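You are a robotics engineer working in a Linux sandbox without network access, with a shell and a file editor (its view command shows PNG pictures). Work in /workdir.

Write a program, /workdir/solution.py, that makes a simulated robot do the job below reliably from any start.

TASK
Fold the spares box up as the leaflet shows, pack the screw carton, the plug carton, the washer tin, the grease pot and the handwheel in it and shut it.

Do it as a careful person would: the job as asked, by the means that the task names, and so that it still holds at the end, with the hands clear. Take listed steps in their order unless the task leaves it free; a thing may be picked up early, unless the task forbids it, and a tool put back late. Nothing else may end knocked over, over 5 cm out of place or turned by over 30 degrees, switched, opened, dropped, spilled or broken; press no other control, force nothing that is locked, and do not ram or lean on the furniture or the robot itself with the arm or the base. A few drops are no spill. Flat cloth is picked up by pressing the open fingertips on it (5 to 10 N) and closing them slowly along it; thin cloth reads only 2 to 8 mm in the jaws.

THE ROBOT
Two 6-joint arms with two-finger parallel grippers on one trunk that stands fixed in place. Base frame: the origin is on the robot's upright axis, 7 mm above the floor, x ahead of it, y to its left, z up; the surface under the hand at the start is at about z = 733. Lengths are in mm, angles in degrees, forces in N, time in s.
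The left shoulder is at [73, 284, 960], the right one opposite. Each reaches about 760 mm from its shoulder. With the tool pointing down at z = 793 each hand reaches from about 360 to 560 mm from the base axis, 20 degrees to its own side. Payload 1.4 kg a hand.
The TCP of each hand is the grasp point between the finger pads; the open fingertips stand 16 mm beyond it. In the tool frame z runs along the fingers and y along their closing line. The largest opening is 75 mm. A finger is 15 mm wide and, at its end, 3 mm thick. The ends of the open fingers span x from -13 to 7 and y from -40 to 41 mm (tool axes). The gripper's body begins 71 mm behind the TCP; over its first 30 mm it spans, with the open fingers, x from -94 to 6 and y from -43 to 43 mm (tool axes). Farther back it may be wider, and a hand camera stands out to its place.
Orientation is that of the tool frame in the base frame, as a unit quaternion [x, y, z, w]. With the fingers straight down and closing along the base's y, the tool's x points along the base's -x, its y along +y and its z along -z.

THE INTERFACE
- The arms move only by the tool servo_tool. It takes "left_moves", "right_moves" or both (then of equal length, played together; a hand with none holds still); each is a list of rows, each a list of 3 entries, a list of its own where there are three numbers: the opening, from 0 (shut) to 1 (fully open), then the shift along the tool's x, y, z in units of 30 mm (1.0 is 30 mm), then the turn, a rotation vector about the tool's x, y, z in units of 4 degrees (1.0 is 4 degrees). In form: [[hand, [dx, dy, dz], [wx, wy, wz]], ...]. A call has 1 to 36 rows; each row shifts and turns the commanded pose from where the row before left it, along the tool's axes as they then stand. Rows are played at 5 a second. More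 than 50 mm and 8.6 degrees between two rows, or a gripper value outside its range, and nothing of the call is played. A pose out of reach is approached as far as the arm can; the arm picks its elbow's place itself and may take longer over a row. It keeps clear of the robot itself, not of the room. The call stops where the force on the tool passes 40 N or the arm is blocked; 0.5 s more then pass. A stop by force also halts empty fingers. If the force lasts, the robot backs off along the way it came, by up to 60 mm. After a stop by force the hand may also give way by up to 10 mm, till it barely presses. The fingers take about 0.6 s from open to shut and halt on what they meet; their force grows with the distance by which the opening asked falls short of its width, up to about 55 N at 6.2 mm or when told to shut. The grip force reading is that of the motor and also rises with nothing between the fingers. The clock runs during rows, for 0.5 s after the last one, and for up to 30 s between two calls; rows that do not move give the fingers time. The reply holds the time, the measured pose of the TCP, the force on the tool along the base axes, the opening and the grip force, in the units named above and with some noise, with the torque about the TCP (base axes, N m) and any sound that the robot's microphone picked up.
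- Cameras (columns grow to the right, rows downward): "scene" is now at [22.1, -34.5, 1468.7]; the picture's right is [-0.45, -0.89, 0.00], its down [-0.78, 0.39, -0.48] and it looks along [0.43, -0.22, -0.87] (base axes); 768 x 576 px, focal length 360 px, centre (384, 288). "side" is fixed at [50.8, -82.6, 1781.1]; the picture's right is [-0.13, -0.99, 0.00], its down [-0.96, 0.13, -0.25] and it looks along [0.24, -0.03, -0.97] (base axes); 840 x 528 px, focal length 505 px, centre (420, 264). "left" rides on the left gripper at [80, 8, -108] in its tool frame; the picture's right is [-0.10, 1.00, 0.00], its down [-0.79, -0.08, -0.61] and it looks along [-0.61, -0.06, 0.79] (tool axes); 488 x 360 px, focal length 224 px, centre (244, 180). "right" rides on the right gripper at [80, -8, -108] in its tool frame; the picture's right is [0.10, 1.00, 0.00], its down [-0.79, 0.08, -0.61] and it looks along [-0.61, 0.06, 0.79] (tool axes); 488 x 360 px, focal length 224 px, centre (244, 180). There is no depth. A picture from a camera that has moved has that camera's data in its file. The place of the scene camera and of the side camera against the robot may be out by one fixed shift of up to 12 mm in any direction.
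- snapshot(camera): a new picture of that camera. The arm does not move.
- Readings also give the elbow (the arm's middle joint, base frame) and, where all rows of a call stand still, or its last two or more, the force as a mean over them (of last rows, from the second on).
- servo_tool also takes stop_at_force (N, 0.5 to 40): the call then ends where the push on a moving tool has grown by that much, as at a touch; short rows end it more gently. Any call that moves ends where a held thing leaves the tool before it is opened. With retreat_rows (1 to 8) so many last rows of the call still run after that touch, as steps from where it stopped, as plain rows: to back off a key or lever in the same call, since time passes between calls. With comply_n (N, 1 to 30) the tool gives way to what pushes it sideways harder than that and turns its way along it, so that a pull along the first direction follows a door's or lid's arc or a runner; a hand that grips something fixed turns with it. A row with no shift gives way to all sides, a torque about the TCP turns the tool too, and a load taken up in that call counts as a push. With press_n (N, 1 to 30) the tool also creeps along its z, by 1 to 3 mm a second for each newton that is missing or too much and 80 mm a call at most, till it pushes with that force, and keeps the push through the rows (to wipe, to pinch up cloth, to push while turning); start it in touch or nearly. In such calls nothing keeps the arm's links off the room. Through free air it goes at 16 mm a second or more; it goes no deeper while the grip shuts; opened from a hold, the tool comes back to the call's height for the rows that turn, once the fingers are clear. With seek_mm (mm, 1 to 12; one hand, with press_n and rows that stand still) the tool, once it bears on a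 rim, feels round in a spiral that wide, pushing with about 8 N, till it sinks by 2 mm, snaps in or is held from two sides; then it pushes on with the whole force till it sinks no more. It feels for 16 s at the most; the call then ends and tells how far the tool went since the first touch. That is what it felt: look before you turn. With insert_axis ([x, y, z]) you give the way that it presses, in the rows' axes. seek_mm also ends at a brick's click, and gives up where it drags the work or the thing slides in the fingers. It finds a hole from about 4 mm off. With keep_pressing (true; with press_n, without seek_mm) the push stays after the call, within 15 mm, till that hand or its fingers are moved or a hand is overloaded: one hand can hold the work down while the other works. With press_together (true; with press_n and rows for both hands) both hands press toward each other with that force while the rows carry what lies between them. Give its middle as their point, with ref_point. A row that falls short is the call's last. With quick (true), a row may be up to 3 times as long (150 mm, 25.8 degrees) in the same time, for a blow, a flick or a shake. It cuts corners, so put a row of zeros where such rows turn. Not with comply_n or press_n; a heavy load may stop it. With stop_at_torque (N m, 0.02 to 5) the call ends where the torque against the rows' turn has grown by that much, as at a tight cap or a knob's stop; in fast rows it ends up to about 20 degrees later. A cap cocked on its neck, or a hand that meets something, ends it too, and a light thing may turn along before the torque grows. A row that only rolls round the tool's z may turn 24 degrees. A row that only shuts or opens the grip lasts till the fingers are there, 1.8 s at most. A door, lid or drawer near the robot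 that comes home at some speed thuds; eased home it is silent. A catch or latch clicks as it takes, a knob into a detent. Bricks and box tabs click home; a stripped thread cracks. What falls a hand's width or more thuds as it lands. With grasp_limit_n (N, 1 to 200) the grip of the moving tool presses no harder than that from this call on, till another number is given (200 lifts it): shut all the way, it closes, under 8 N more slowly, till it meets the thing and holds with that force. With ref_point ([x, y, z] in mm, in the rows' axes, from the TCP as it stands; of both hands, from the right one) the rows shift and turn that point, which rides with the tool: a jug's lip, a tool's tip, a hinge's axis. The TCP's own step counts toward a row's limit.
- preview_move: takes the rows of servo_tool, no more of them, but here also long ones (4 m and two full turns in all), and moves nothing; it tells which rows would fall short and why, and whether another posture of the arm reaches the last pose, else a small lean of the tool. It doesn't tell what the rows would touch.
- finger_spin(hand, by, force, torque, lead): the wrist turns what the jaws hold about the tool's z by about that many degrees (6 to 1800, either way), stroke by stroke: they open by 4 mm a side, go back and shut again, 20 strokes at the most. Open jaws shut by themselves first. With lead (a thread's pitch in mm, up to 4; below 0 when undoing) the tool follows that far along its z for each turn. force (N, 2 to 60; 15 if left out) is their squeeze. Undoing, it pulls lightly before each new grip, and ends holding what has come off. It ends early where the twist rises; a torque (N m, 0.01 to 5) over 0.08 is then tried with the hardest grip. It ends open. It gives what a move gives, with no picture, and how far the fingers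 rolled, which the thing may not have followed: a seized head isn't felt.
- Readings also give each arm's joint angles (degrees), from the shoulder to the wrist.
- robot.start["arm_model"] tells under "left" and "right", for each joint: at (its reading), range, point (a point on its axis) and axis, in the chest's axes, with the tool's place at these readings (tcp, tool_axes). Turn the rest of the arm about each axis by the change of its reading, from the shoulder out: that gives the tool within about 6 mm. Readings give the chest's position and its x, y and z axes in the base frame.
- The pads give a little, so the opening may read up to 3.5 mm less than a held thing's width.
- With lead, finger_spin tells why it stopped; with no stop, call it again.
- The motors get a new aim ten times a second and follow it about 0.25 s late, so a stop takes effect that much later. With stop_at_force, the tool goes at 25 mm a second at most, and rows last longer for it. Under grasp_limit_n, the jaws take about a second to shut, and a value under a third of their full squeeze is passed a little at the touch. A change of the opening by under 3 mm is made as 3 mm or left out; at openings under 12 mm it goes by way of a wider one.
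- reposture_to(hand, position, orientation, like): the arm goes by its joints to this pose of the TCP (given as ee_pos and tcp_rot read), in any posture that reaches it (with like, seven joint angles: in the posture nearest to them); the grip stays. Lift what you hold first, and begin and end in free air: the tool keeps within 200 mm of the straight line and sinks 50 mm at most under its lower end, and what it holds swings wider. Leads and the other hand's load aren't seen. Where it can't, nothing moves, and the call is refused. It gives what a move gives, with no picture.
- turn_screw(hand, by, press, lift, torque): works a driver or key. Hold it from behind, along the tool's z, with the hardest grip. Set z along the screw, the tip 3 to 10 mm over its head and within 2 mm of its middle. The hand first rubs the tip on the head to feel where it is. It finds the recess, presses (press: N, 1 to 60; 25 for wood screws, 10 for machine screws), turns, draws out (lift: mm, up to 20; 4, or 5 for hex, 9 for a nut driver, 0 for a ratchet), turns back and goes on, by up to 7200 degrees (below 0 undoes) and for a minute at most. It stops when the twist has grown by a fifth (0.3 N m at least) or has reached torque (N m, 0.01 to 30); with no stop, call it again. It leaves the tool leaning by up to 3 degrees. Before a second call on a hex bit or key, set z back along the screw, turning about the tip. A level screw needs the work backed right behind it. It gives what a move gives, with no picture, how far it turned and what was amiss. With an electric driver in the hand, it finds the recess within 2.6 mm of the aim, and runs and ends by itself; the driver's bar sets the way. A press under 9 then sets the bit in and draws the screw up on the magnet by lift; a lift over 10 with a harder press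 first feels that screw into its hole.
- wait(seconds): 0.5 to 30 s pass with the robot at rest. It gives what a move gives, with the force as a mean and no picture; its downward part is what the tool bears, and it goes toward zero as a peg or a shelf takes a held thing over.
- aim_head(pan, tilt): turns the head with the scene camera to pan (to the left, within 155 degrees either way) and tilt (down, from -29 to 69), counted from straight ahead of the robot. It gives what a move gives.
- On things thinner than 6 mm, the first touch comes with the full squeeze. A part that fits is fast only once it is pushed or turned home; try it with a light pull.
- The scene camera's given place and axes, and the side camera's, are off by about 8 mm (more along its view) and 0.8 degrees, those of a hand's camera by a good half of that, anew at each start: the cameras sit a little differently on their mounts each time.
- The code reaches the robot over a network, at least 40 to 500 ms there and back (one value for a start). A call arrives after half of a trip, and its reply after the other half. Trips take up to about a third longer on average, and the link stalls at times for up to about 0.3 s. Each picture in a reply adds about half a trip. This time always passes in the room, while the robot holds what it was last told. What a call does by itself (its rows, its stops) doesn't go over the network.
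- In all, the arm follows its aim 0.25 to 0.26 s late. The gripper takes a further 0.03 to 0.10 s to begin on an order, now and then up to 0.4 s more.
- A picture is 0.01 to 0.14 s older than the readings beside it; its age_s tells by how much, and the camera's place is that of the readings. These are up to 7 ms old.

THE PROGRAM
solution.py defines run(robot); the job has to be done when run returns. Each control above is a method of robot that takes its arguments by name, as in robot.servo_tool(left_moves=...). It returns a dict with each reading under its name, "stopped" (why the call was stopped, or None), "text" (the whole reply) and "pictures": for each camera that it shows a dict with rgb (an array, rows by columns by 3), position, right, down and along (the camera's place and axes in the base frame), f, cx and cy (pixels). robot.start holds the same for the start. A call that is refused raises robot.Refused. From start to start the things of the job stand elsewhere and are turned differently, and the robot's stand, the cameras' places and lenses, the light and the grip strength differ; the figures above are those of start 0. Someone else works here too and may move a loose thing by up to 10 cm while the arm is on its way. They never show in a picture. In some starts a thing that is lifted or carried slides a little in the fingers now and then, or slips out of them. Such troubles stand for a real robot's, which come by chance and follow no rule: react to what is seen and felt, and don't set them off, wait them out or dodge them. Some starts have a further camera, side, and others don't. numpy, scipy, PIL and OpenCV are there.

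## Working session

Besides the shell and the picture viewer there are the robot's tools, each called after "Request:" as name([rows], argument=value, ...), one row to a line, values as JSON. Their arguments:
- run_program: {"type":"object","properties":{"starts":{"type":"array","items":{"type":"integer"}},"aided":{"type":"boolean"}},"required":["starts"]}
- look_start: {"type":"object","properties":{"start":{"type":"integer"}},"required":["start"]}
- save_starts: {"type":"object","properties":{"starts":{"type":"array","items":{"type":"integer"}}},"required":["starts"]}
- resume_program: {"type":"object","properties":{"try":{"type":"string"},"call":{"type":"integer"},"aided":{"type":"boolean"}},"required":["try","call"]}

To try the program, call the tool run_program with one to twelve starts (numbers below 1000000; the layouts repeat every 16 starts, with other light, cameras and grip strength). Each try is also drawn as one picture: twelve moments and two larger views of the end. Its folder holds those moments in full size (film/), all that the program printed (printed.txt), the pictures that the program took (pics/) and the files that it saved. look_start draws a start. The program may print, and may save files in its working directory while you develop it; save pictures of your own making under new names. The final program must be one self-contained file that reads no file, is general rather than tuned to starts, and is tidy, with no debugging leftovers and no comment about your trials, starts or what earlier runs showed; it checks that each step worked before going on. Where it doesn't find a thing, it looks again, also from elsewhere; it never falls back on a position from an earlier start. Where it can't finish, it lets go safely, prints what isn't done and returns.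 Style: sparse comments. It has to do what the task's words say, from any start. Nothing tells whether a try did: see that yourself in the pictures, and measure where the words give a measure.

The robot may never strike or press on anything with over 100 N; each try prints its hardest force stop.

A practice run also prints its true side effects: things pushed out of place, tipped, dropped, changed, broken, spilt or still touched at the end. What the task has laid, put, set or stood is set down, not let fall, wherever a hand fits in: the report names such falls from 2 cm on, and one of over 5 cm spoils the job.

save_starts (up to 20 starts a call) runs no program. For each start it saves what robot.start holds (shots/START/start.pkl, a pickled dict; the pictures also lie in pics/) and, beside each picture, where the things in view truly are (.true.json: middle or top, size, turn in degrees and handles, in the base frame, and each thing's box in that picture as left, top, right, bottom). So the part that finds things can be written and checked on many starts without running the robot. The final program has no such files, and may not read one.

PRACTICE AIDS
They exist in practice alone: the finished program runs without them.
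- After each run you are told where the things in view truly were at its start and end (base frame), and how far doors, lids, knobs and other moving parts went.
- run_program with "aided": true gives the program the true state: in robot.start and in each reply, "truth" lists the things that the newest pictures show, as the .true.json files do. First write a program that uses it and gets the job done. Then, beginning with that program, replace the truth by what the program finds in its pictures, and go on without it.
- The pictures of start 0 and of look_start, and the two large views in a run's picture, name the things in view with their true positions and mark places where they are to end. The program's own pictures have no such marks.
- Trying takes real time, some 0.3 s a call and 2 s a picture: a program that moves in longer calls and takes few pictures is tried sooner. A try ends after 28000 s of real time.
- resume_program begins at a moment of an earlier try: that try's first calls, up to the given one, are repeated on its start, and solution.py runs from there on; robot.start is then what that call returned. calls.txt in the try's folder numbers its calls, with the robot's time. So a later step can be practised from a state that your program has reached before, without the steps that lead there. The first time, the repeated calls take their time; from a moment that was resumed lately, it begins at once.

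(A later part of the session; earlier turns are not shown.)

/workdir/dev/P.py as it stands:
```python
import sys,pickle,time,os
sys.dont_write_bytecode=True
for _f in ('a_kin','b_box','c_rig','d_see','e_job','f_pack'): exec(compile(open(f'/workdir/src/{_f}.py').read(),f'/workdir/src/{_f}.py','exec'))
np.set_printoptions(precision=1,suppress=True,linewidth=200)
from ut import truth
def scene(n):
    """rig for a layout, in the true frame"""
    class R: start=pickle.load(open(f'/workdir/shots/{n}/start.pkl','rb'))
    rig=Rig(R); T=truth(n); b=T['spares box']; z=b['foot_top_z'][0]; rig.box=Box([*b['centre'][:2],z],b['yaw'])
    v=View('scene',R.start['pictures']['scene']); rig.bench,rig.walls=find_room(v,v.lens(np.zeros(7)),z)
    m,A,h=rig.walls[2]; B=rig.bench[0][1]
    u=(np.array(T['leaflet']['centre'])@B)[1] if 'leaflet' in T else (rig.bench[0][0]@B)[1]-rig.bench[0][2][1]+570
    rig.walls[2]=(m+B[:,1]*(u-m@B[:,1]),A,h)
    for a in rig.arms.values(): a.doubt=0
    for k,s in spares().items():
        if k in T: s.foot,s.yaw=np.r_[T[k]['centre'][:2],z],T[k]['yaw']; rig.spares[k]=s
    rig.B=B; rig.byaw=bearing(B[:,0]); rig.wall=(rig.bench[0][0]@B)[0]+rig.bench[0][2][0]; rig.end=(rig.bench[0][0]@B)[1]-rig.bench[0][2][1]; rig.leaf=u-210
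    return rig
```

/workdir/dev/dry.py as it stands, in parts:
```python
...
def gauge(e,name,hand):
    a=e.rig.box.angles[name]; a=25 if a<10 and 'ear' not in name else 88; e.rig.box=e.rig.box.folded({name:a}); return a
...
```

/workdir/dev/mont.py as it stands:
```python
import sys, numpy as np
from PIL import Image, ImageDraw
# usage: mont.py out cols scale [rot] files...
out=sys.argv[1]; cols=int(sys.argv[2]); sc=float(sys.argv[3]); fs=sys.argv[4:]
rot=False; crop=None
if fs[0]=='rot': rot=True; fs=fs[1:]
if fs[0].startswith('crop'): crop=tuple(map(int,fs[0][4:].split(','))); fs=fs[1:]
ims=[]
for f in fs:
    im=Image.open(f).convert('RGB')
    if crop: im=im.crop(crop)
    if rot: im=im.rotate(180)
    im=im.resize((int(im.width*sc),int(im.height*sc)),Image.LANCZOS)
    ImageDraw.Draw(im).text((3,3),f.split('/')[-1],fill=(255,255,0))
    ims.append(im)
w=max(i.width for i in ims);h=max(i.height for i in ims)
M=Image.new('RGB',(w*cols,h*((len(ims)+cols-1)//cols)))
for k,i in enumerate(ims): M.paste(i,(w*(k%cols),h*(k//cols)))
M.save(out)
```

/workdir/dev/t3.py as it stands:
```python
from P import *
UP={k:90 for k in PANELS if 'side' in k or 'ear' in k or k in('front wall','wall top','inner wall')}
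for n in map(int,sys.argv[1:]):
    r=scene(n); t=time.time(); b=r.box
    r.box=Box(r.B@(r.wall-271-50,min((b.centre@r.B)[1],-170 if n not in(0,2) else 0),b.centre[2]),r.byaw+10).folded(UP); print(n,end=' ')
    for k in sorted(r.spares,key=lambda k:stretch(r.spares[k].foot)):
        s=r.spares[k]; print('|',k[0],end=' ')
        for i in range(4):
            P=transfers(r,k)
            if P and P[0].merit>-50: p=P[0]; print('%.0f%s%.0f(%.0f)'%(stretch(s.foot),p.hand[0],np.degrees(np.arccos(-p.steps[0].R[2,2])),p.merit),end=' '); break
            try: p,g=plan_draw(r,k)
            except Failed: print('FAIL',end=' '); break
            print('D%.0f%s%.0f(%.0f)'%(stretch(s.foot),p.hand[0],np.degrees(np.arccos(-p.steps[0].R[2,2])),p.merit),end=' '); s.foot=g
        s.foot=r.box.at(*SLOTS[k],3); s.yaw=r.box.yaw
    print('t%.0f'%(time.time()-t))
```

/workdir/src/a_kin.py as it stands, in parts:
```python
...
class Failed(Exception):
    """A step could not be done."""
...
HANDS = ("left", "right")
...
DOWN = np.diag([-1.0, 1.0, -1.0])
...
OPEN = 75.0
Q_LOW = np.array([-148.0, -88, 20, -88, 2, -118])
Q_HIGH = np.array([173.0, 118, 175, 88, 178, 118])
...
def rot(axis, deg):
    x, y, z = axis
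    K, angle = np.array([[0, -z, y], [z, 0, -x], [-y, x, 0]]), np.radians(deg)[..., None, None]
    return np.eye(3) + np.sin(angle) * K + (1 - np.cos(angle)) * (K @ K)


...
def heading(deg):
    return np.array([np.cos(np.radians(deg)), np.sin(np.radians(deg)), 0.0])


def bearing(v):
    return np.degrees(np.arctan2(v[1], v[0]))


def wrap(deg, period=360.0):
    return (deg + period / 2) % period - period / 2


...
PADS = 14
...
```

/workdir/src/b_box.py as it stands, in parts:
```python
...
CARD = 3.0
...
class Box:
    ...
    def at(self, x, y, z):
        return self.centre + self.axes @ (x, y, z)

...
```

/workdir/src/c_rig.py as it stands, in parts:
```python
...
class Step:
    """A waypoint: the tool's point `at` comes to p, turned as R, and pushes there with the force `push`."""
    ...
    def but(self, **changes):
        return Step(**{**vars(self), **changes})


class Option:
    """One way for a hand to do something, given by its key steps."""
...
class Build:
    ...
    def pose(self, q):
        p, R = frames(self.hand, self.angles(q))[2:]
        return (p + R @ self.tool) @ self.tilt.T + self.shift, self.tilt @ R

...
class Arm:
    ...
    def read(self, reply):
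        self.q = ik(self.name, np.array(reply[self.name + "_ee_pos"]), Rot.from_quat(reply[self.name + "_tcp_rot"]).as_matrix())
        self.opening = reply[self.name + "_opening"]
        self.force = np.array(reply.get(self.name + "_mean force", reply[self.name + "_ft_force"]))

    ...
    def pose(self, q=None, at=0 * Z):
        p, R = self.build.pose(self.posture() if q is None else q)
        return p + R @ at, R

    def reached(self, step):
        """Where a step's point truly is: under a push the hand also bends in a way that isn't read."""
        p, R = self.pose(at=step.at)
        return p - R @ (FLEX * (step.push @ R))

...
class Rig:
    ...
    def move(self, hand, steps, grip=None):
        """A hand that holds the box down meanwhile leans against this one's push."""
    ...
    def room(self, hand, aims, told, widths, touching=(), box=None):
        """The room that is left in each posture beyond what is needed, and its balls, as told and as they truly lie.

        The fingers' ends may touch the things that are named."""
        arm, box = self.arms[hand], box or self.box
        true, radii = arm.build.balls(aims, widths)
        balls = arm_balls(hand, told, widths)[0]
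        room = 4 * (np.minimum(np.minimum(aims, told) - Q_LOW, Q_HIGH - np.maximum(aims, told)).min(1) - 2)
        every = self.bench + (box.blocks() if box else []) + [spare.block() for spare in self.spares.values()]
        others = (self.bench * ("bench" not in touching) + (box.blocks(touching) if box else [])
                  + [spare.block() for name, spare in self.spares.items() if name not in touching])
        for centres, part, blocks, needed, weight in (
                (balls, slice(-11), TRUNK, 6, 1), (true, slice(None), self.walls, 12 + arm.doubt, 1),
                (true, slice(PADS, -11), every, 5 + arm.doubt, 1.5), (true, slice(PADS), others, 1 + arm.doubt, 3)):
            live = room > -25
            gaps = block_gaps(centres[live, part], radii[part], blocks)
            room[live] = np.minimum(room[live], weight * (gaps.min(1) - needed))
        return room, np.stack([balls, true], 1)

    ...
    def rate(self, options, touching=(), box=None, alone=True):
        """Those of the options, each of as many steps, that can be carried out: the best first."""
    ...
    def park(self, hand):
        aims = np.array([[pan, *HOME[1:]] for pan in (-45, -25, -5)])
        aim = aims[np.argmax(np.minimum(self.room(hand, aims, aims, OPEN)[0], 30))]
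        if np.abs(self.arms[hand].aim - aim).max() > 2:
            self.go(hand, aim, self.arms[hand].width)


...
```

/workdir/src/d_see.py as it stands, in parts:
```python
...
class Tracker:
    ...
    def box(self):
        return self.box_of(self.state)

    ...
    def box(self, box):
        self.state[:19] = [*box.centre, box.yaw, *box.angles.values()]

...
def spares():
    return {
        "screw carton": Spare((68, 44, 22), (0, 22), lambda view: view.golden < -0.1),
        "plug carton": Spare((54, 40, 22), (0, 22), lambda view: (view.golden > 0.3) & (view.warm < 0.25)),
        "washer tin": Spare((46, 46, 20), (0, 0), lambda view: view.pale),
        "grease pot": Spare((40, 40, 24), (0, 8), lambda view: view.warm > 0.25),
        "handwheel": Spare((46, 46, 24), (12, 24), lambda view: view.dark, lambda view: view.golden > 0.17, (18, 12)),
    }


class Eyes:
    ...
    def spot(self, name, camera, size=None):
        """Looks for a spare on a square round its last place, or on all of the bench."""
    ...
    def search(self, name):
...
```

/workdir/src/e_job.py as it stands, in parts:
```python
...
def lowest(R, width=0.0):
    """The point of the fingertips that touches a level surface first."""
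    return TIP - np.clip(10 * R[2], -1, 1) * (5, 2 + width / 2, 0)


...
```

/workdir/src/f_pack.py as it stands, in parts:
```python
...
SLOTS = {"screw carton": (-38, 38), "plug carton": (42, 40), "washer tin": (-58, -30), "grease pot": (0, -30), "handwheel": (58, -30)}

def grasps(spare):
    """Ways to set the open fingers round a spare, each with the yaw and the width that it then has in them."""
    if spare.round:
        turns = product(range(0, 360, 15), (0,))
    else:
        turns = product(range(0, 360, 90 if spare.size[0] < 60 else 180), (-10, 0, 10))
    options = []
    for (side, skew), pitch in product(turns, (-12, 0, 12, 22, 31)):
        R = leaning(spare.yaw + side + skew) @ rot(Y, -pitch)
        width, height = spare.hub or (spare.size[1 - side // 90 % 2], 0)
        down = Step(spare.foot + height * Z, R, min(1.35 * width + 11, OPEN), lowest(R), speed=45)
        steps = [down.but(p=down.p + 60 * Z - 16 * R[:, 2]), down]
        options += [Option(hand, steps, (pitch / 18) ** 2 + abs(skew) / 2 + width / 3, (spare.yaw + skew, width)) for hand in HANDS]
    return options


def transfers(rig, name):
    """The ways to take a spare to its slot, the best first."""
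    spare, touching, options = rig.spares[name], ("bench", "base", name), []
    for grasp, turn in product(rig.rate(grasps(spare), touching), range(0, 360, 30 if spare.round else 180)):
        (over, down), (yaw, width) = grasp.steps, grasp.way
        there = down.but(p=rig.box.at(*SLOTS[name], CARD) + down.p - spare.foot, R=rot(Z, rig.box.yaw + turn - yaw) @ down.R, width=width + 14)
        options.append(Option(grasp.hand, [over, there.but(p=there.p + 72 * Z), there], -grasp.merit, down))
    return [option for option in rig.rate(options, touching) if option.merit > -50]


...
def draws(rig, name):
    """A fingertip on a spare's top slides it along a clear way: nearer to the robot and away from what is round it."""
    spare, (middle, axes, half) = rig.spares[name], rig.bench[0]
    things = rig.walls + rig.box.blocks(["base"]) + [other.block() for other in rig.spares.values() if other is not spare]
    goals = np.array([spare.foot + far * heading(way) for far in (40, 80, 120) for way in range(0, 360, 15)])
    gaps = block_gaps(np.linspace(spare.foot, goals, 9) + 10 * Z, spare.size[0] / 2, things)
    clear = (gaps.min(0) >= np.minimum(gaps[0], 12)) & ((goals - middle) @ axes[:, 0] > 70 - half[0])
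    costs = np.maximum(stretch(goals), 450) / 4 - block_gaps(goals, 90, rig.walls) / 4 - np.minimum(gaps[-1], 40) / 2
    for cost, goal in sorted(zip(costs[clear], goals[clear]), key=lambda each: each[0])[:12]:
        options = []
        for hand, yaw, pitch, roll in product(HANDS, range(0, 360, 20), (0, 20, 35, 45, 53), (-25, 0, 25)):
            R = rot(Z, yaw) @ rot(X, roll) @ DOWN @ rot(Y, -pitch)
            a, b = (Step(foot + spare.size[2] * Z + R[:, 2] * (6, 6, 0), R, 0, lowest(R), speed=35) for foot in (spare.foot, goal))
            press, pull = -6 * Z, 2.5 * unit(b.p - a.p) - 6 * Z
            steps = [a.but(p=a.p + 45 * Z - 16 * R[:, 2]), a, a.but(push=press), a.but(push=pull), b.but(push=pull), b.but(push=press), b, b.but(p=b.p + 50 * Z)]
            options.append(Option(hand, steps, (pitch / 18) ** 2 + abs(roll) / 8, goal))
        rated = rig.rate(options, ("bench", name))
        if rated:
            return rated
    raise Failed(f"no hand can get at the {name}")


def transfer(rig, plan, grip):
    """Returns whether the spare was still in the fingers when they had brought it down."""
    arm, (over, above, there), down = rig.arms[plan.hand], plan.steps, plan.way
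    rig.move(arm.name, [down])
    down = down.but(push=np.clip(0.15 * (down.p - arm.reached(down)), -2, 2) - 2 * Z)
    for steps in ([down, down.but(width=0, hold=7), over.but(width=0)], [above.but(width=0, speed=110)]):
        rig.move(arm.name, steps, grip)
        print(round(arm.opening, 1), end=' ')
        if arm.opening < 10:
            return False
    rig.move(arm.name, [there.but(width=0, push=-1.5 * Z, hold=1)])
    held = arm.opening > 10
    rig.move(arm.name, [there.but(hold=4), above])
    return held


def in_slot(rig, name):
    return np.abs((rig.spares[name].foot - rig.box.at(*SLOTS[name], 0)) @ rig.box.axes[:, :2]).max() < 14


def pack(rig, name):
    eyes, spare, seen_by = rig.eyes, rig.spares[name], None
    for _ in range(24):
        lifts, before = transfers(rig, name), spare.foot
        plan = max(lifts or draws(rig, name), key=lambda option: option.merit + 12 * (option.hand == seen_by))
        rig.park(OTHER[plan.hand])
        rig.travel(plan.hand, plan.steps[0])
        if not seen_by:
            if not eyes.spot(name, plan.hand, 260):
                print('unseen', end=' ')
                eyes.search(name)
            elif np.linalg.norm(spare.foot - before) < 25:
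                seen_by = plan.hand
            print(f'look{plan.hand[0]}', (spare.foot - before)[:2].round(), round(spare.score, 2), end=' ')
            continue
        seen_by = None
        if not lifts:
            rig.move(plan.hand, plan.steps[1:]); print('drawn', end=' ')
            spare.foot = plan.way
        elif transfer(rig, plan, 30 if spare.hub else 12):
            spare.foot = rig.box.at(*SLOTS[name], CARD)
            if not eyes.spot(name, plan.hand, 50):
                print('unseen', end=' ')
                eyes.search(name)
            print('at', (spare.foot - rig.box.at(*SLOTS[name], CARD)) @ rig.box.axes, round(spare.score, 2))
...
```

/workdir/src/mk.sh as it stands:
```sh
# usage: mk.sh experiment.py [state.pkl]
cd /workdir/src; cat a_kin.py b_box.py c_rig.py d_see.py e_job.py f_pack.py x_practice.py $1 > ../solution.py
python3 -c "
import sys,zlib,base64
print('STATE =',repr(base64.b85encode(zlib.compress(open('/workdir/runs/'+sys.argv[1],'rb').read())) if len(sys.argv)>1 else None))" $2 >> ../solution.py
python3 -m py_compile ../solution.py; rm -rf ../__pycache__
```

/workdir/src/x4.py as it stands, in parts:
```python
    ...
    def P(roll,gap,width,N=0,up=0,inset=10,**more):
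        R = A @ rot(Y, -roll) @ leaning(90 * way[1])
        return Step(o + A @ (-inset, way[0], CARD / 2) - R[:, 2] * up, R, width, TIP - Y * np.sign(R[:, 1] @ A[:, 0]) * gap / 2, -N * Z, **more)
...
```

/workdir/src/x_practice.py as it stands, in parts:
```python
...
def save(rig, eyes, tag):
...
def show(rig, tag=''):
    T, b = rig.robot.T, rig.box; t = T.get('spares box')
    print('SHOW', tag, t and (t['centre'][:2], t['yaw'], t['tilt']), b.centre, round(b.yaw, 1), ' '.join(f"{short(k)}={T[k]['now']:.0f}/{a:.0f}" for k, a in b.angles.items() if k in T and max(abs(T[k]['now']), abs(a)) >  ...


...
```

Request:
resume_program(try="067_start12", call=508, aided=true)

```text
start 12: the program ran to its end; ended at 1127 s after 129 calls; force stops 0; side effects: none; picture: runs/070_start12/film.png
truly, at the start (base frame, mm): spares box middle [340.0, 34.0, 742.0], turned 44.0 degrees; screw carton middle [490.0, -228.0, 752.0], turned -105.0 degrees; spares box inside top [339.0, 35.0, 744.0], turned 44.0 degrees; plug carton middle [673.0, -34.0, 752.0], turned -43.0 degrees; washer tin middle [559.0, -162.0, 751.0], turned 178.0 degrees; grease pot middle [594.0, -225.0, 753.0], turned -139.0 degrees; handwheel middle [603.0, 69.0, 753.0], turned 52.0 degrees; spares box back wall middle [259.0, 117.0, 742.0], turned to -0.0 degrees (shut 90.0, open 0.0); spares box left front ear middle [332.0, -138.0, 742.0], turned to -0.0 degrees (shut 90.0, open 0.0); spares box right side middle [430.0, 122.0, 742.0], turned to 0.0 degrees (shut 90.0, open 0.0); spares box right back ear middle [349.0, 205.0, 742.0], turned to 0.0 degrees (shut 90.0, open 0.0); leaflet middle [459.0, 287.0, 888.0], turned -51.0 degrees; spares box left side middle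 [250.0, -54.0, 742.0], turned to 0.0 degrees (shut 90.0, open 0.0); spares box left back ear middle [169.0, 29.0, 742.0], turned to 0.0 degrees (shut 90.0, open 0.0); spares box front wall middle [421.0, -49.0, 742.0], turned to -0.0 degrees (shut 90.0, open 0.0); spares box lid middle [181.0, 196.0, 742.0], turned to 0.0 degrees (shut 90.0, open 0.0)
truly, at the end (base frame, mm): spares box middle [349.0, 29.0, 742.0], turned 49.0 degrees; screw carton middle [291.0, 21.0, 755.0], turned -128.0 degrees; spares box inside top [348.0, 30.0, 744.0], turned 49.0 degrees; plug carton middle [673.0, -34.0, 752.0], turned -43.0 degrees; washer tin middle [331.0, -36.0, 754.0], turned -102.0 degrees; grease pot middle [367.0, 4.0, 756.0], turned -91.0 degrees; handwheel middle [408.0, 48.0, 756.0], turned 7.0 degrees; spares box wall top middle [416.0, -29.0, 792.0], turned to 79.5 degrees (shut 90.0, open 0.0); spares box front wall middle [419.0, -31.0, 767.0], turned to 89.5 degrees (shut 90.0, open 0.0); spares box right front ear middle [463.0, 26.0, 767.0], turned to 89.6 degrees (shut 90.0, open 0.0); spares box inner wall middle [413.0, -26.0, 768.0], turned to 99.5 degrees (shut 90.0, open 0.0); spares box right lid wing middle [250.0, 268.0, 742.0], turned to 0.0 degrees (shut 90.0, open 0.0); leaflet middle [459.0, 287.0, 888.0], turned -51.0 degrees; spares box right back ear middle [345.0, 191.0, 767.0], turned to -41.1 degrees (shut 90.0, open 0.0); spares box right side middle [415.0, 106.0, 767.0], turned to 90.2 degrees (shut 90.0, open 0.0); spares box lid middle [177.0, 178.0, 742.0], turned to -0.0 degrees (shut 90.0, open 0.0)
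truly, parts that move: spares box back wall turns from 90 (shut) to 0 (open) degrees: -0 at the start, -0 to -0 on the way, 0 at the end; spares box left front ear turns from 90 (shut) to 0 (open) degrees: -0 at the start, -0 to 89.6 on the way, 89.6 at the end; spares box right side turns from 90 (shut) to 0 (open) degrees: 0 at the start, 0 to 90.2 on the way, 90.2 at the end; spares box right back ear turns from 90 (shut) to 0 (open) degrees: 0 at the start, -41.1 to 0 on the way, -41.1 at the end; spares box left side turns from 90 (shut) to 0 (open) degrees: 0 at the start, 0 to 90.2 on the way, 90.2 at the end; spares box left back ear turns from 90 (shut) to 0 (open) degrees: 0 at the start, -41.6 to 0 on the way, -41.6 at the end; spares box front wall turns from 90 (shut) to 0 (open) degrees: -0 at the start, -0 to 89.5 on the way, 89.5 at the end; spares box lid turns from 90 (shut) to 0 (open) degrees: 0 at the start, 0 to 0 on the way, -0 at the end
screw carton: lookr [ 38. -36.] 0.95 lookr [ 0. -1.] 0.94 45.1 45.1 at [-3.8 -0.6 -0. ] 0.92
washer tin: lookr [-3.  0.] 0.94 44.8 44.8 at [-2.6  1.1  0. ] 0.9
grease pot: lookr [-4. -2.] 0.88 38.9 38.9 at [-6.1  0.2 -0. ] 0.96
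handwheel: lookr [-1. -5.] 0.73 drawn lookr [3. 7.] 0.9 21.0 21.0 at [-4.4 -3.  -0.1] 0.79
plug carton: lookr [-2.  0.] 0.94 drawn lookr [105.  60.] 0.9 lookr [-1. -1.] 0.92 drawn lookr [105.  62.] 0.88 lookr [-1. -2.] 0.92 drawn lookr [104.  62.] 0.89 lookr [ 0. -1.] 0.93 drawn lookr [104.  61.] 0.89 lookr [ 0. -1.] 0.94 drawn lookr [104.  62.] 0.9 lookr [-1. -2.] 0.93 drawn lookr [104.  62.] 0.89 lookr [ 0. -2.] 0.93 drawn lookr [105.  63.] 0.89 lookr [-1. -2.] 0.94 drawn lookr [103.  61.] 0.87 <err@129>

ERR Failed('the plug carton could not be packed') ['main:1466', 'pack:1336']
```

```bash
cd /workdir/src; python3 - <<'EOF'
s=open('f_pack.py').read()
a=s.index('def grasps'); b=s.index('def transfers(')
s=s[:a]+'''def grasps(rig, name, pitches, rolls=(0,), shifts=(0,)):
    """The ways to set the open fingers round a spare, each with the yaw and the width that it then has in them."""
    spare, options = rig.spares[name], []
    if spare.round:
        ways = product(range(0, 360, 15), (0,), (0,))
    else:
        ways = product(range(0, 360, 90 if spare.size[0] < 60 else 180), (-12, 0, 12), shifts)
    for (side, skew, shift), pitch, roll in product(ways, pitches, rolls):
        yaw, (width, height) = spare.yaw + side + skew, spare.hub or (spare.size[1 - side // 90 % 2], 0)
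        R = rot(Z, yaw) @ rot(X, roll) @ DOWN @ rot(Y, -pitch)
        down = Step(spare.foot + shift * heading(yaw - skew) + (height + abs(R[2, 1]) * width / 2) * Z, R, min(1.35 * width + 11, OPEN), lowest(R), speed=45)
        cost = (pitch / 18) ** 2 + (roll / 5) ** 2 + (abs(skew) + abs(shift)) / 2 + width / 3
        options += [Option(hand, [down.but(p=down.p + 60 * Z - 16 * R[:, 2]), down], cost, (spare.yaw + skew, width)) for hand in HANDS]
    return rig.rate(options, ("bench", "base", name))


'''+s[b:]
s=s.replace('''    spare, touching, options = rig.spares[name], ("bench", "base", name), []
    for grasp, turn in product(rig.rate(grasps(spare), touching),''','''    spare, options = rig.spares[name], []
    for grasp, turn in product(grasps(rig, name, (-12, 0, 12, 22, 31)),''').replace("rig.rate(options, touching) if","rig.rate(options, (\"base\", name)) if")
a=s.index('    for cost, goal in sorted'); b=s.index('def transfer(')
s=s[:a]+'''    options = []
    for grasp, k in product(grasps(rig, name, (0, 20, 32, 42, 49, 54), (-22, -11, 0, 11, 22), (-14, 0, 14))[:30], np.flatnonzero(clear)):
        over, down = grasp.steps
        there = down.but(p=down.p + goals[k] - spare.foot)
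        options.append(Option(grasp.hand, [over, there.but(p=there.p + 60 * Z), there], costs[k] - grasp.merit, down))
    return rig.rate(options, ("bench", "base", name))


'''+s[b:]
s=s.replace('"""A fingertip on a spare\'s top slides it along a clear way: nearer to the robot and away from what is round it."""','"""The ways to slide a spare nearer to the robot and away from what is round it, the best first."""')
a=s.index('def transfer('); b=s.index('def in_slot')
s=s[:a]+'''def shift(rig, name, plan, lifted):
    """Returns whether the spare stayed in the fingers all the way."""
    arm, spare, (over, above, there), down = rig.arms[plan.hand], rig.spares[name], plan.steps, plan.way
    rig.move(arm.name, [down])
    down = down.but(push=np.clip(0.15 * (down.p - arm.reached(down)), -2, 2) - 2 * Z)
    rig.move(arm.name, [down, down.but(width=0, hold=7)], 30 if spare.hub else 14)
    for step in [over, above.but(speed=110)] * lifted + [there.but(push=-1.5 * Z * lifted, hold=1)]:
        print(round(arm.opening, 1), end=' ')
        if arm.opening < 10:
            break
        rig.move(arm.name, [step.but(width=0)])
    held, (p, R) = arm.opening > 10, arm.pose(arm.aim, down.at)
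    rig.move(arm.name, [there.but(p=p, R=R, hold=4), there.but(p=p + max(above.p[2] - p[2], 0) * Z, R=R)])
    spare.foot = spare.foot + held * (there.p - down.p)
    return held


'''+s[b:]
a=s.index('        seen_by = None\n        if not lifts')
s=s[:a]+'''        seen_by, held = None, shift(rig, name, plan, bool(lifts))
        if not (held and eyes.spot(name, plan.hand, 60)):
            print('unseen', end=' ')
            eyes.search(name)
        print('at', (spare.foot - rig.box.at(*SLOTS[name], CARD)) @ rig.box.axes, round(spare.score, 2))
        if lifts and held and in_slot(rig, name):
            return
    raise Failed(f"the {name} could not be packed")
'''
s=s.replace('''        plan = max(lifts or draws(rig, name), key=lambda option: option.merit + 12 * (option.hand == seen_by))
''','''        plan = max(lifts or draws(rig, name), key=lambda option: option.merit + 12 * (option.hand == seen_by), default=None)
        if not plan:
            break
''')
open('f_pack.py','w').write(s)
s=open('d_see.py').read().replace('(18, 12))','(22, 12))'); open('d_see.py','w').write(s)
s=open('../dev/t3.py').read()
s=s.replace('''            try: p,g=plan_draw(r,k)
            except Failed: print('FAIL',end=' '); break
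''','''            P=draws(r,k)
            if not P: print('FAIL',end=' '); break
            p=P[0]; g=s.foot+p.steps[2].p-p.way.p; print('ro%.0f'%np.degrees(np.arcsin(p.way.R[2,1])),end='')
''')
open('../dev/t3.py','w').write(s)
EOF
cat > x10.py <<'EOF'


def main(rig, eyes):
    pack(rig, 'plug carton')
    for h in HANDS: rig.park(h)
    eyes.gauge('lid', 'left'); show(rig)
    save(rig, eyes, 'packed')
EOF
sh mk.sh x10.py 070_start12/err.pkl
cd ../dev; export OMP_NUM_THREADS=1; python3 t3.py 0 1 2 3 4 5 6 7 > /tmp/a & python3 t3.py 8 9 10 11 12 13 14 15 > /tmp/b; wait; cat /tmp/a /tmp/b | python3 -c "
import sys
for l in sys.stdin: p=l.split('|'); print(p[0],*[x for x in p[1:] if 'D' in x or 'FAIL' in x],l.split()[-1])"; tail -1 ../runs/070_start12/calls.txt
```

```text
0  t0
1   h ro-22D704r53(-147) 595r31(-12) t0
 t0
2  t0
3   w ro-11D674r43(-140) 563r22(-30) t1
 t1
4   w ro0D652r42(-117) 532r22(-30) t1
 t1
5   p ro0D586r32(-109) 508l31(-42)   s ro22D682l53(-159) 564r31(-46) t1
 t1
6   h ro0D688r49(-124) 568r22(-11) t1
 t1
7   g ro0D655r42(-116) 537r22(-28) t1
 t1
8  t0
9   h ro-22D708r53(-146) 588r31(-12) t1
 t1
10   g ro-11D542r50(-120) 442r12(-28)   p ro0D584l42(-144) 539l22(-34)   s FAIL t1
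 t1
11   s ro0D642r42(-125) 530r22(-36) t1
 t1
12   h ro0D590r49(-138) 551r22(-11)   p ro-11D668r43(-127) 549r22(-35) t1
 t1
13   g ro0D665r42(-120) 546r22(-28) t1
 t1
14   s ro-11D524r11(-110) 430r12(-31)   p ro22D635l46(-211) 541l22(-44)   h ro0D684r49(-127) 568r22(-11) t1
 t1
15   h ro0D638l42(-149) 570l22(-11)   s ro-11D690r50(-144) 573r22(-36) t1
 t1
637 1126.5 s snapshot
```

Request:
resume_program(try="070_start12", call=637, aided=true)

```text
start 12: the program ran to its end; ended at 1227 s after 42 calls; force stops 2, the hardest at 48 N; side effects: none; picture: runs/071_start12/film.png
truly, at the start (base frame, mm): spares box middle [340.0, 34.0, 742.0], turned 44.0 degrees; screw carton middle [490.0, -228.0, 752.0], turned -105.0 degrees; spares box inside top [339.0, 35.0, 744.0], turned 44.0 degrees; plug carton middle [673.0, -34.0, 752.0], turned -43.0 degrees; washer tin middle [559.0, -162.0, 751.0], turned 178.0 degrees; grease pot middle [594.0, -225.0, 753.0], turned -139.0 degrees; handwheel middle [603.0, 69.0, 753.0], turned 52.0 degrees; spares box back wall middle [259.0, 117.0, 742.0], turned to -0.0 degrees (shut 90.0, open 0.0); spares box left front ear middle [332.0, -138.0, 742.0], turned to -0.0 degrees (shut 90.0, open 0.0); spares box right side middle [430.0, 122.0, 742.0], turned to 0.0 degrees (shut 90.0, open 0.0); spares box right back ear middle [349.0, 205.0, 742.0], turned to 0.0 degrees (shut 90.0, open 0.0); leaflet middle [459.0, 287.0, 888.0], turned -51.0 degrees; spares box left side middle [250.0, -54.0, 742.0], turned to 0.0 degrees (shut 90.0, open 0.0); spares box left back ear middle [169.0, 29.0, 742.0], turned to 0.0 degrees (shut 90.0, open 0.0); spares box front wall middle [421.0, -49.0,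 742.0], turned to -0.0 degrees (shut 90.0, open 0.0); spares box lid middle [181.0, 196.0, 742.0], turned to 0.0 degrees (shut 90.0, open 0.0)
truly, at the end (base frame, mm): spares box middle [348.0, 30.0, 742.0], turned 49.0 degrees; screw carton middle [291.0, 21.0, 755.0], turned -128.0 degrees; spares box inside top [347.0, 31.0, 744.0], turned 49.0 degrees; plug carton middle [723.0, -104.0, 752.0], turned -56.0 degrees; washer tin middle [332.0, -34.0, 754.0], turned -102.0 degrees; grease pot middle [367.0, 4.0, 756.0], turned -90.0 degrees; handwheel middle [405.0, 46.0, 756.0], turned 41.0 degrees; spares box right lid wing middle [250.0, 268.0, 742.0], turned to 0.0 degrees (shut 90.0, open 0.0); leaflet middle [459.0, 287.0, 888.0], turned -51.0 degrees; spares box right back ear middle [344.0, 191.0, 767.0], turned to -41.1 degrees (shut 90.0, open 0.0); spares box right front ear middle [463.0, 26.0, 767.0], turned to 89.6 degrees (shut 90.0, open 0.0); spares box lid middle [177.0, 178.0, 742.0], turned to -0.0 degrees (shut 90.0, open 0.0); spares box front wall middle [418.0, -31.0, 767.0], turned to 89.5 degrees (shut 90.0, open 0.0); spares box wall top middle [415.0, -28.0, 792.0], turned to 79.5 degrees (shut 90.0, open 0.0); spares box inner wall middle [413.0, -26.0, 768.0], turned to 99.5 degrees (shut 90.0, open 0.0); spares box back wall middle [261.0, 106.0, 742.0], turned to 0.0 degrees (shut 90.0, open 0.0)
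truly, parts that move: spares box back wall turns from 90 (shut) to 0 (open) degrees: -0 at the start, -0 to -0 on the way, 0 at the end; spares box left front ear turns from 90 (shut) to 0 (open) degrees: -0 at the start, -0 to -0 on the way, -0 at the end; spares box right side turns from 90 (shut) to 0 (open) degrees: 0 at the start, 0 to 90.2 on the way, 90.2 at the end; spares box right back ear turns from 90 (shut) to 0 (open) degrees: 0 at the start, -41.1 to 0 on the way, -41.1 at the end; spares box left side turns from 90 (shut) to 0 (open) degrees: 0 at the start, 0 to 90.2 on the way, 90.2 at the end; spares box left back ear turns from 90 (shut) to 0 (open) degrees: 0 at the start, -41.6 to 0 on the way, -41.6 at the end; spares box front wall turns from 90 (shut) to 0 (open) degrees: -0 at the start, -0 to 89.5 on the way, 89.5 at the end; spares box lid turns from 90 (shut) to 0 (open) degrees: 0 at the start, 0 to 0 on the way, -0 at the end
lookr [ 3. 43.] 0.93 lookr [ -5. -10.] 0.83 39.2 unseen at [   8.3 -348.9   -3. ] 0.87
lookr [-5.  0.] 0.89 37.8 0.0 unseen at [  35.3 -366.7   -3. ] 0.84
lookr [-10.  -5.] 0.78 43.1 9.8 unseen at [  56.3 -386.7   -3. ] 0.86
lookr [-6.  1.] 0.85 [42 STOP stopped in row 3 (right hand): the force on the tool passed its limit at 48 N (the readings are from after the] <err@42>

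ERR Failed('the arms were stopped: stopped in row 3 (right hand): the force on the tool passed its limit at 48 N (the readings are from after the stop); the commanded pose is now the measured one') ['main:1452', 'pack:1319', 'shift:1286', 'move:399', 'play:390']
```

```bash
cd /workdir/runs/071_start12/pics; ls *.png | tr '\n' ' '; python3 ../../../dev/mont.py /workdir/v/m.png 4 0.8 $(ls *right.png) ../film/0[2-4]*.png
```

```text
707_right.png 710_right.png 713_right.png 722_scene.png 725_right.png 733_scene.png 736_right.png 744_scene.png 747_right.png 
```

View /workdir/v/m.png

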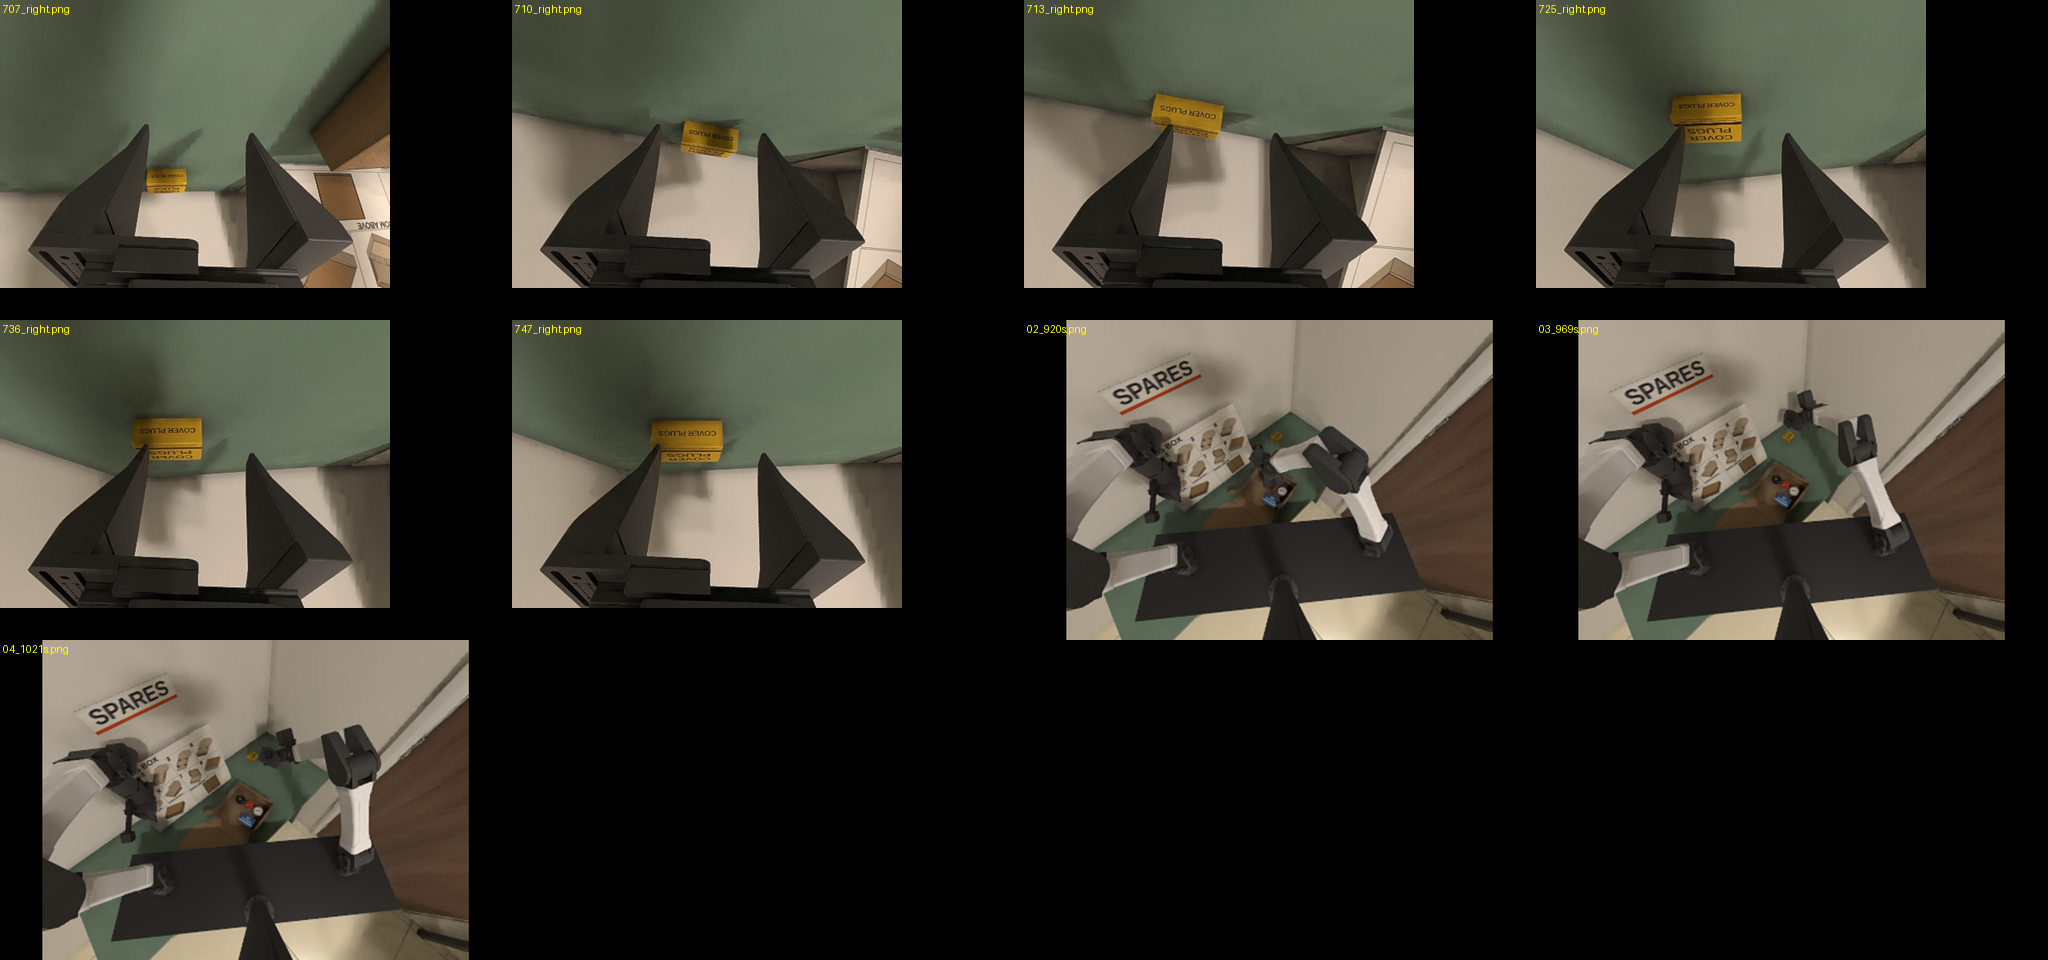

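```bash
cd /workdir/src; python3 - <<'EOF'
s=open('f_pack.py').read()
a=s.index('def grasps'); b=s.index('def transfers(')
s=s[:a]+'''def grasps(rig, name, pitches, skews, rolls=(0,), shifts=(0,)):
    """The ways to set the open fingers round a spare, each with the yaw and the width that it then has in them."""
    spare, options = rig.spares[name], []
    ways = product(range(0, 360, 15), (0,), (0,)) if spare.round else product(range(0, 360, 90), skews, shifts)
    for (side, skew, shift), pitch, roll in product(ways, pitches, rolls):
        length, width = np.roll(spare.size[:2], side // 90)
        width, height = spare.hub or (width, 0)
        R, steep = rot(Z, spare.yaw + side + skew) @ rot(X, roll) @ DOWN @ rot(Y, -pitch), max(pitch - 31, 0)
        if width < 60 and width * abs(R[2, 1]) < 9 and abs(shift) + abs(skew) * width / 100 < length / 2 - 10:
            p = spare.foot + shift * heading(spare.yaw + side) + (height + abs(R[2, 1]) * width / 2) * Z
            down = Step(p, R, min(1.35 * width + 11 + abs(skew) / 2, OPEN), lowest(R), speed=45)
            over = down.but(p=p + 60 * Z - (16 + 3 * steep) * R[:, 2], R=R @ rot(Y, steep))
            cost = (pitch / 18) ** 2 + (roll / 5) ** 2 + (abs(skew) + abs(shift)) / 2 + width / 3
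            options += [Option(hand, [over, down], cost, (spare.yaw + skew, width)) for hand in HANDS]
    return rig.rate(options, ("bench", "base", name))


'''+s[b:]
s=s.replace("(-12, 0, 12, 22, 31))","(-12, 0, 12, 22, 31), (-12, 0, 12))")
s=s.replace('''    options = []
    for grasp, k in product(grasps(rig, name, (0, 20, 32, 42, 49, 54), (-22, -11, 0, 11, 22), (-14, 0, 14))[:30], np''','''    options, pinches = [], grasps(rig, name, (0, 20, 32, 41, 47, 52), range(-36, 37, 12), (-22, -11, 0, 11, 22), (-16, -8, 0, 8, 16))
    for grasp, k in product(pinches[:30], np''')
open('f_pack.py','w').write(s)
s=open('a_kin.py').read().replace('[-148.0, -88, 20,','[-148.0, -88, 30,'); open('a_kin.py','w').write(s)
s=open('../dev/t3.py').read().replace("print('ro%.0f'%np.degrees(np.arcsin(p.way.R[2,1])),end='')","print('ro%.0f sk%.0f'%(np.degrees(np.arcsin(p.way.R[2,1])),0 if s.round else wrap(bearing(p.way.R[:,1])-s.yaw,90)),end='')"); open('../dev/t3.py','w').write(s)
EOF
cat > x10.py <<'EOF'


def main(rig, eyes):
    eyes.search('plug carton')
    pack(rig, 'plug carton')
    for h in HANDS: rig.park(h)
    eyes.gauge('lid', 'left'); show(rig)
    save(rig, eyes, 'packed')
EOF
sh mk.sh x10.py 070_start12/err.pkl
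cd ../dev; export OMP_NUM_THREADS=1; python3 t3.py 0 1 2 3 4 5 6 7 > /tmp/a & python3 t3.py 8 9 10 11 12 13 14 15 > /tmp/b; wait; cat /tmp/a /tmp/b | python3 -c "
import sys
for l in sys.stdin: p=l.strip().split('|'); print(p[0],*[x for x in p[1:] if 'D' in x or 'FAIL' in x])"
```

```text
0 
1   w ro11 sk0D618l33(-119) 527l22(-31)   h FAIL t1
2 
3   w FAIL t0
4   w ro-11 sk0D652r33(-128) 532r22(-30) t1
5   p ro-11 sk0D586r33(-110) 508l31(-46)   s FAIL t1
6   h ro-22 sk0D688r37(-146) 568r31(-12) t0
7   g ro-11 sk0D655r33(-130) 537r22(-28) t0
8   h ro0 sk0D618r31(-99) 498r31(-12) t1
9   p ro0 sk0D589r31(-117) 510r22(-32)   h FAIL t1
10   g ro0 sk0D542r31(-121) 422r31(-30)   p ro0 sk0D584l31(-145) 570l31(-38)   s FAIL t1
11   s ro11 sk0D642r33(-131) 530r22(-36) t1
12   h ro-11 sk0D590r33(-148) 551r22(-11)   p ro11 sk36D668r33(-189) 549r31(-36) t1
13   g ro-11 sk0D665r33(-157) 546r22(-28) t0
14   s ro-11 sk12D524r11(-112) 430r12(-31)   p FAIL   h ro-22 sk0D684r37(-149) 568r31(-12) t1
15   h ro-11 sk0D638l33(-158) 546l22(-11)   s FAIL t1
```

Request:
resume_program(try="070_start12", call=637, aided=true)

```text
start 12: the program ran to its end; ended at 1128 s after 3 calls; force stops 0; side effects: none; picture: runs/072_start12/film.png
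truly, at the start (base frame, mm): spares box middle [340.0, 34.0, 742.0], turned 44.0 degrees; screw carton middle [490.0, -228.0, 752.0], turned -105.0 degrees; spares box inside top [339.0, 35.0, 744.0], turned 44.0 degrees; plug carton middle [673.0, -34.0, 752.0], turned -43.0 degrees; washer tin middle [559.0, -162.0, 751.0], turned 178.0 degrees; grease pot middle [594.0, -225.0, 753.0], turned -139.0 degrees; handwheel middle [603.0, 69.0, 753.0], turned 52.0 degrees; spares box back wall middle [259.0, 117.0, 742.0], turned to -0.0 degrees (shut 90.0, open 0.0); spares box left front ear middle [332.0, -138.0, 742.0], turned to -0.0 degrees (shut 90.0, open 0.0); spares box right side middle [430.0, 122.0, 742.0], turned to 0.0 degrees (shut 90.0, open 0.0); spares box right back ear middle [349.0, 205.0, 742.0], turned to 0.0 degrees (shut 90.0, open 0.0); leaflet middle [459.0, 287.0, 888.0], turned -51.0 degrees; spares box left side middle [250.0, -54.0, 742.0], turned to 0.0 degrees (shut 90.0, open 0.0); spares box left back ear middle [169.0, 29.0, 742.0], turned to 0.0 degrees (shut 90.0, open 0.0); spares box front wall middle [421.0, -49.0, 742.0], turned to -0.0 degrees (shut 90.0, open 0.0); spares box lid middle [181.0, 196.0, 742.0], turned to 0.0 degrees (shut 90.0, open 0.0)
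truly, at the end (base frame, mm): spares box middle [348.0, 30.0, 742.0], turned 49.0 degrees; screw carton middle [291.0, 21.0, 755.0], turned -128.0 degrees; spares box inside top [347.0, 31.0, 744.0], turned 49.0 degrees; plug carton middle [678.0, 4.0, 752.0], turned -46.0 degrees; washer tin middle [332.0, -34.0, 754.0], turned -102.0 degrees; grease pot middle [367.0, 4.0, 756.0], turned -90.0 degrees; handwheel middle [405.0, 46.0, 756.0], turned 41.0 degrees; spares box right lid wing middle [250.0, 268.0, 742.0], turned to 0.0 degrees (shut 90.0, open 0.0); leaflet middle [459.0, 287.0, 888.0], turned -51.0 degrees; spares box right back ear middle [344.0, 191.0, 767.0], turned to -41.1 degrees (shut 90.0, open 0.0); spares box lid middle [177.0, 178.0, 742.0], turned to -0.0 degrees (shut 90.0, open 0.0); spares box lid flap middle [96.0, 248.0, 742.0], turned to 0.0 degrees (shut 90.0, open 0.0); spares box back wall middle [261.0, 106.0, 742.0], turned to 0.0 degrees (shut 90.0, open 0.0); spares box left side middle [282.0, -47.0, 767.0], turned to 90.2 degrees (shut 90.0, open 0.0); spares box right side middle [415.0, 106.0, 767.0], turned to 90.2 degrees (shut 90.0, open 0.0); spares box left lid wing middle [98.0, 93.0, 742.0], turned to 0.0 degrees (shut 90.0, open 0.0)
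truly, parts that move: spares box back wall turns from 90 (shut) to 0 (open) degrees: -0 at the start, -0 to -0 on the way, 0 at the end; spares box left front ear turns from 90 (shut) to 0 (open) degrees: -0 at the start, -0 to -0 on the way, -0 at the end; spares box right side turns from 90 (shut) to 0 (open) degrees: 0 at the start, 0 to 90.2 on the way, 90.2 at the end; spares box right back ear turns from 90 (shut) to 0 (open) degrees: 0 at the start, -41.1 to 0 on the way, -41.1 at the end; spares box left side turns from 90 (shut) to 0 (open) degrees: 0 at the start, 0 to 90.2 on the way, 90.2 at the end; spares box left back ear turns from 90 (shut) to 0 (open) degrees: 0 at the start, 0 to 0 on the way, 0 at the end; spares box front wall turns from 90 (shut) to 0 (open) degrees: -0 at the start, -0 to 89.5 on the way, 89.5 at the end; spares box lid turns from 90 (shut) to 0 (open) degrees: 0 at the start, 0 to 0 on the way, -0 at the end
<err@3>

ERR Failed('the plug carton could not be packed') ['main:1454', 'pack:1327']
```

```bash
cd /workdir/src; python3 - <<'EOF'
s=open('f_pack.py').read()
s=s.replace("p + 60 * Z - (16 + 3 * steep) * R[:, 2]","p + 60 * Z - R[:, 2] * (16 + steep * np.array([6, 6, 1]))")
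open('f_pack.py','w').write(s)
EOF
sh mk.sh x10.py 070_start12/err.pkl
cd ../dev; export OMP_NUM_THREADS=1; python3 t3.py 0 1 2 3 4 5 6 7 > /tmp/a & python3 t3.py 8 9 10 11 12 13 14 15 > /tmp/b; wait; cat /tmp/a /tmp/b | python3 -c "
import sys
for l in sys.stdin: p=l.strip().split('|'); print(p[0],*[x for x in p[1:] if 'D' in x or 'FAIL' in x])"
python3 - <<'EOF'
from P import *
r=scene(12); s=r.spares['plug carton']; r.spares={'plug carton':s}
for f,y in (((678,4),-46),((673,-34),-43),((723,-104),-56)):
    s.foot=np.r_[f,741.];s.yaw=y; P=draws(r,'plug carton'); print(len(P),P and (P[0].hand,P[0].merit))
EOF
```

```text
0 
1   w ro0 sk0D618r31(-116) 532r22(-30)   h ro-22 sk0D704r37(-152) 595r31(-12) t1
2 
3   w ro-11 sk0D674r33(-137) 563r22(-31) t1
4   w ro0 sk0D652r31(-119) 532r22(-30) t1
5   p ro-11 sk0D586r33(-110) 508l31(-46)   s ro11 sk0D682l33(-170) ro11 sk0D564r23(-106) 497l22(-30) t3
6   h ro-11 sk0D688r33(-134) 568r31(-12) t1
7   g ro-11 sk0D655r33(-119) 537r22(-28) t1
8   h ro0 sk0D618r31(-98) 498r31(-12) t1
9   p ro0 sk0D589r31(-113) 510r22(-32)   h ro-22 sk0D708r37(-151) 588r31(-12) t2
10   g ro0 sk0D542r31(-121) 422r31(-30)   p ro0 sk0D584l31(-144) 570l31(-38)   s FAIL t2
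11   s ro0 sk0D642r31(-128) 530r22(-36) t1
12   h ro-11 sk0D590r33(-139) 551r22(-11)   p ro0 sk0D668r31(-140) 549r31(-36) t2
13   g ro-11 sk0D665r33(-130) 546r22(-28) t0
14   s ro-11 sk12D524r11(-112) 430r12(-31)   p FAIL   h ro-11 sk0D684r33(-133) 568r31(-12) t2
15   h ro0 sk0D638l31(-149) 584r31(-12)   s ro-11 sk0D690r33(-142) 573r31(-40) t1
15 ('left', np.float64(-187.011174013417))
190 ('right', np.float64(-142.44533967688602))
0 []
```

```bash
cd /workdir/src; python3 - <<'EOF'
s=open('f_pack.py').read()
s=s.replace('''        if width < 60 and width * abs(R[2, 1]) < 9 and abs(shift) + abs(skew) * width / 100 < length / 2 - 10:
''','''        fits = min(width + abs(skew) * 0.6, np.hypot(length, width)) < 68 and width * abs(R[2, 1]) < 9
        if fits and abs(shift) <= max(length / 2 - 10 - abs(skew) * width / 100, 0):
''').replace("range(-36, 37, 12)","range(-48, 49, 12)")
open('f_pack.py','w').write(s)
EOF
sh mk.sh x10.py 070_start12/err.pkl
cd ../dev; python3 t3.py 14; python3 - <<'EOF'
from P import *
r=scene(12); s=r.spares['plug carton']; r.spares={'plug carton':s}
for f,y in (((678,4),-46),((673,-34),-43),((723,-104),-56)):
    s.foot=np.r_[f,741.];s.yaw=y; P=draws(r,'plug carton'); print(len(P),P and (P[0].hand,P[0].merit,wrap(bearing(P[0].way.R[:,1])-s.yaw,180)))
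EOF
```

```text
14 | g 466r22(-28) | s ro-11 sk12D524r11(-112) 430r12(-31) | w 541r22(-30) | p FAIL | h ro-11 sk0D684r33(-133) 568r31(-12) t2
15 ('left', np.float64(-187.011174013417), np.float64(-66.0))
377 ('right', np.float64(-142.44533967688602), np.float64(0.0))
24 ('right', np.float64(-202.00809314033748), np.float64(-42.0))
```

```bash
cd /workdir/src; python3 - <<'EOF'
s=open('c_rig.py').read()
s=s.replace("(true, slice(None), self.walls, 12 + arm.doubt, 1)",'(true, slice(PADS * ("walls" in touching), None), self.walls, 12 + arm.doubt, 1)')
s=s.replace('others = (self.bench *','others = (self.walls + self.bench *')
open('c_rig.py','w').write(s)
s=open('f_pack.py').read()
s=s.replace('("bench", "base", name)','("bench", "walls", "base", name)').replace("(0, 20, 32, 41, 47, 52)","(0, 20, 32, 41, 47, 52, 56)")
s=s.replace("(height + abs(R[2, 1]) * width / 2) * Z","max(height + abs(R[2, 1]) * width / 2, 3 * (pitch - 52)) * Z")
open('f_pack.py','w').write(s)
EOF
sh mk.sh x10.py 070_start12/err.pkl
cd ../dev; python3 t3.py 14 10
```

```text
14 | g 466r22(-28) | s ro-11 sk12D524r11(-112) 430r12(-31) | w 541r22(-30) | p ro-11 sk-36D635r33(-210) 565l22(-45) | h ro-11 sk0D684r33(-133) 568r31(-12) t1
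10 | h 444r12(-10) | g ro0 sk0D542r31(-121) 422r31(-30) | w 553r22(-30) | p ro0 sk0D584l31(-144) 570l31(-38) | s ro-11 sk-12D628r33(-191) 530r22(-38) t1
```

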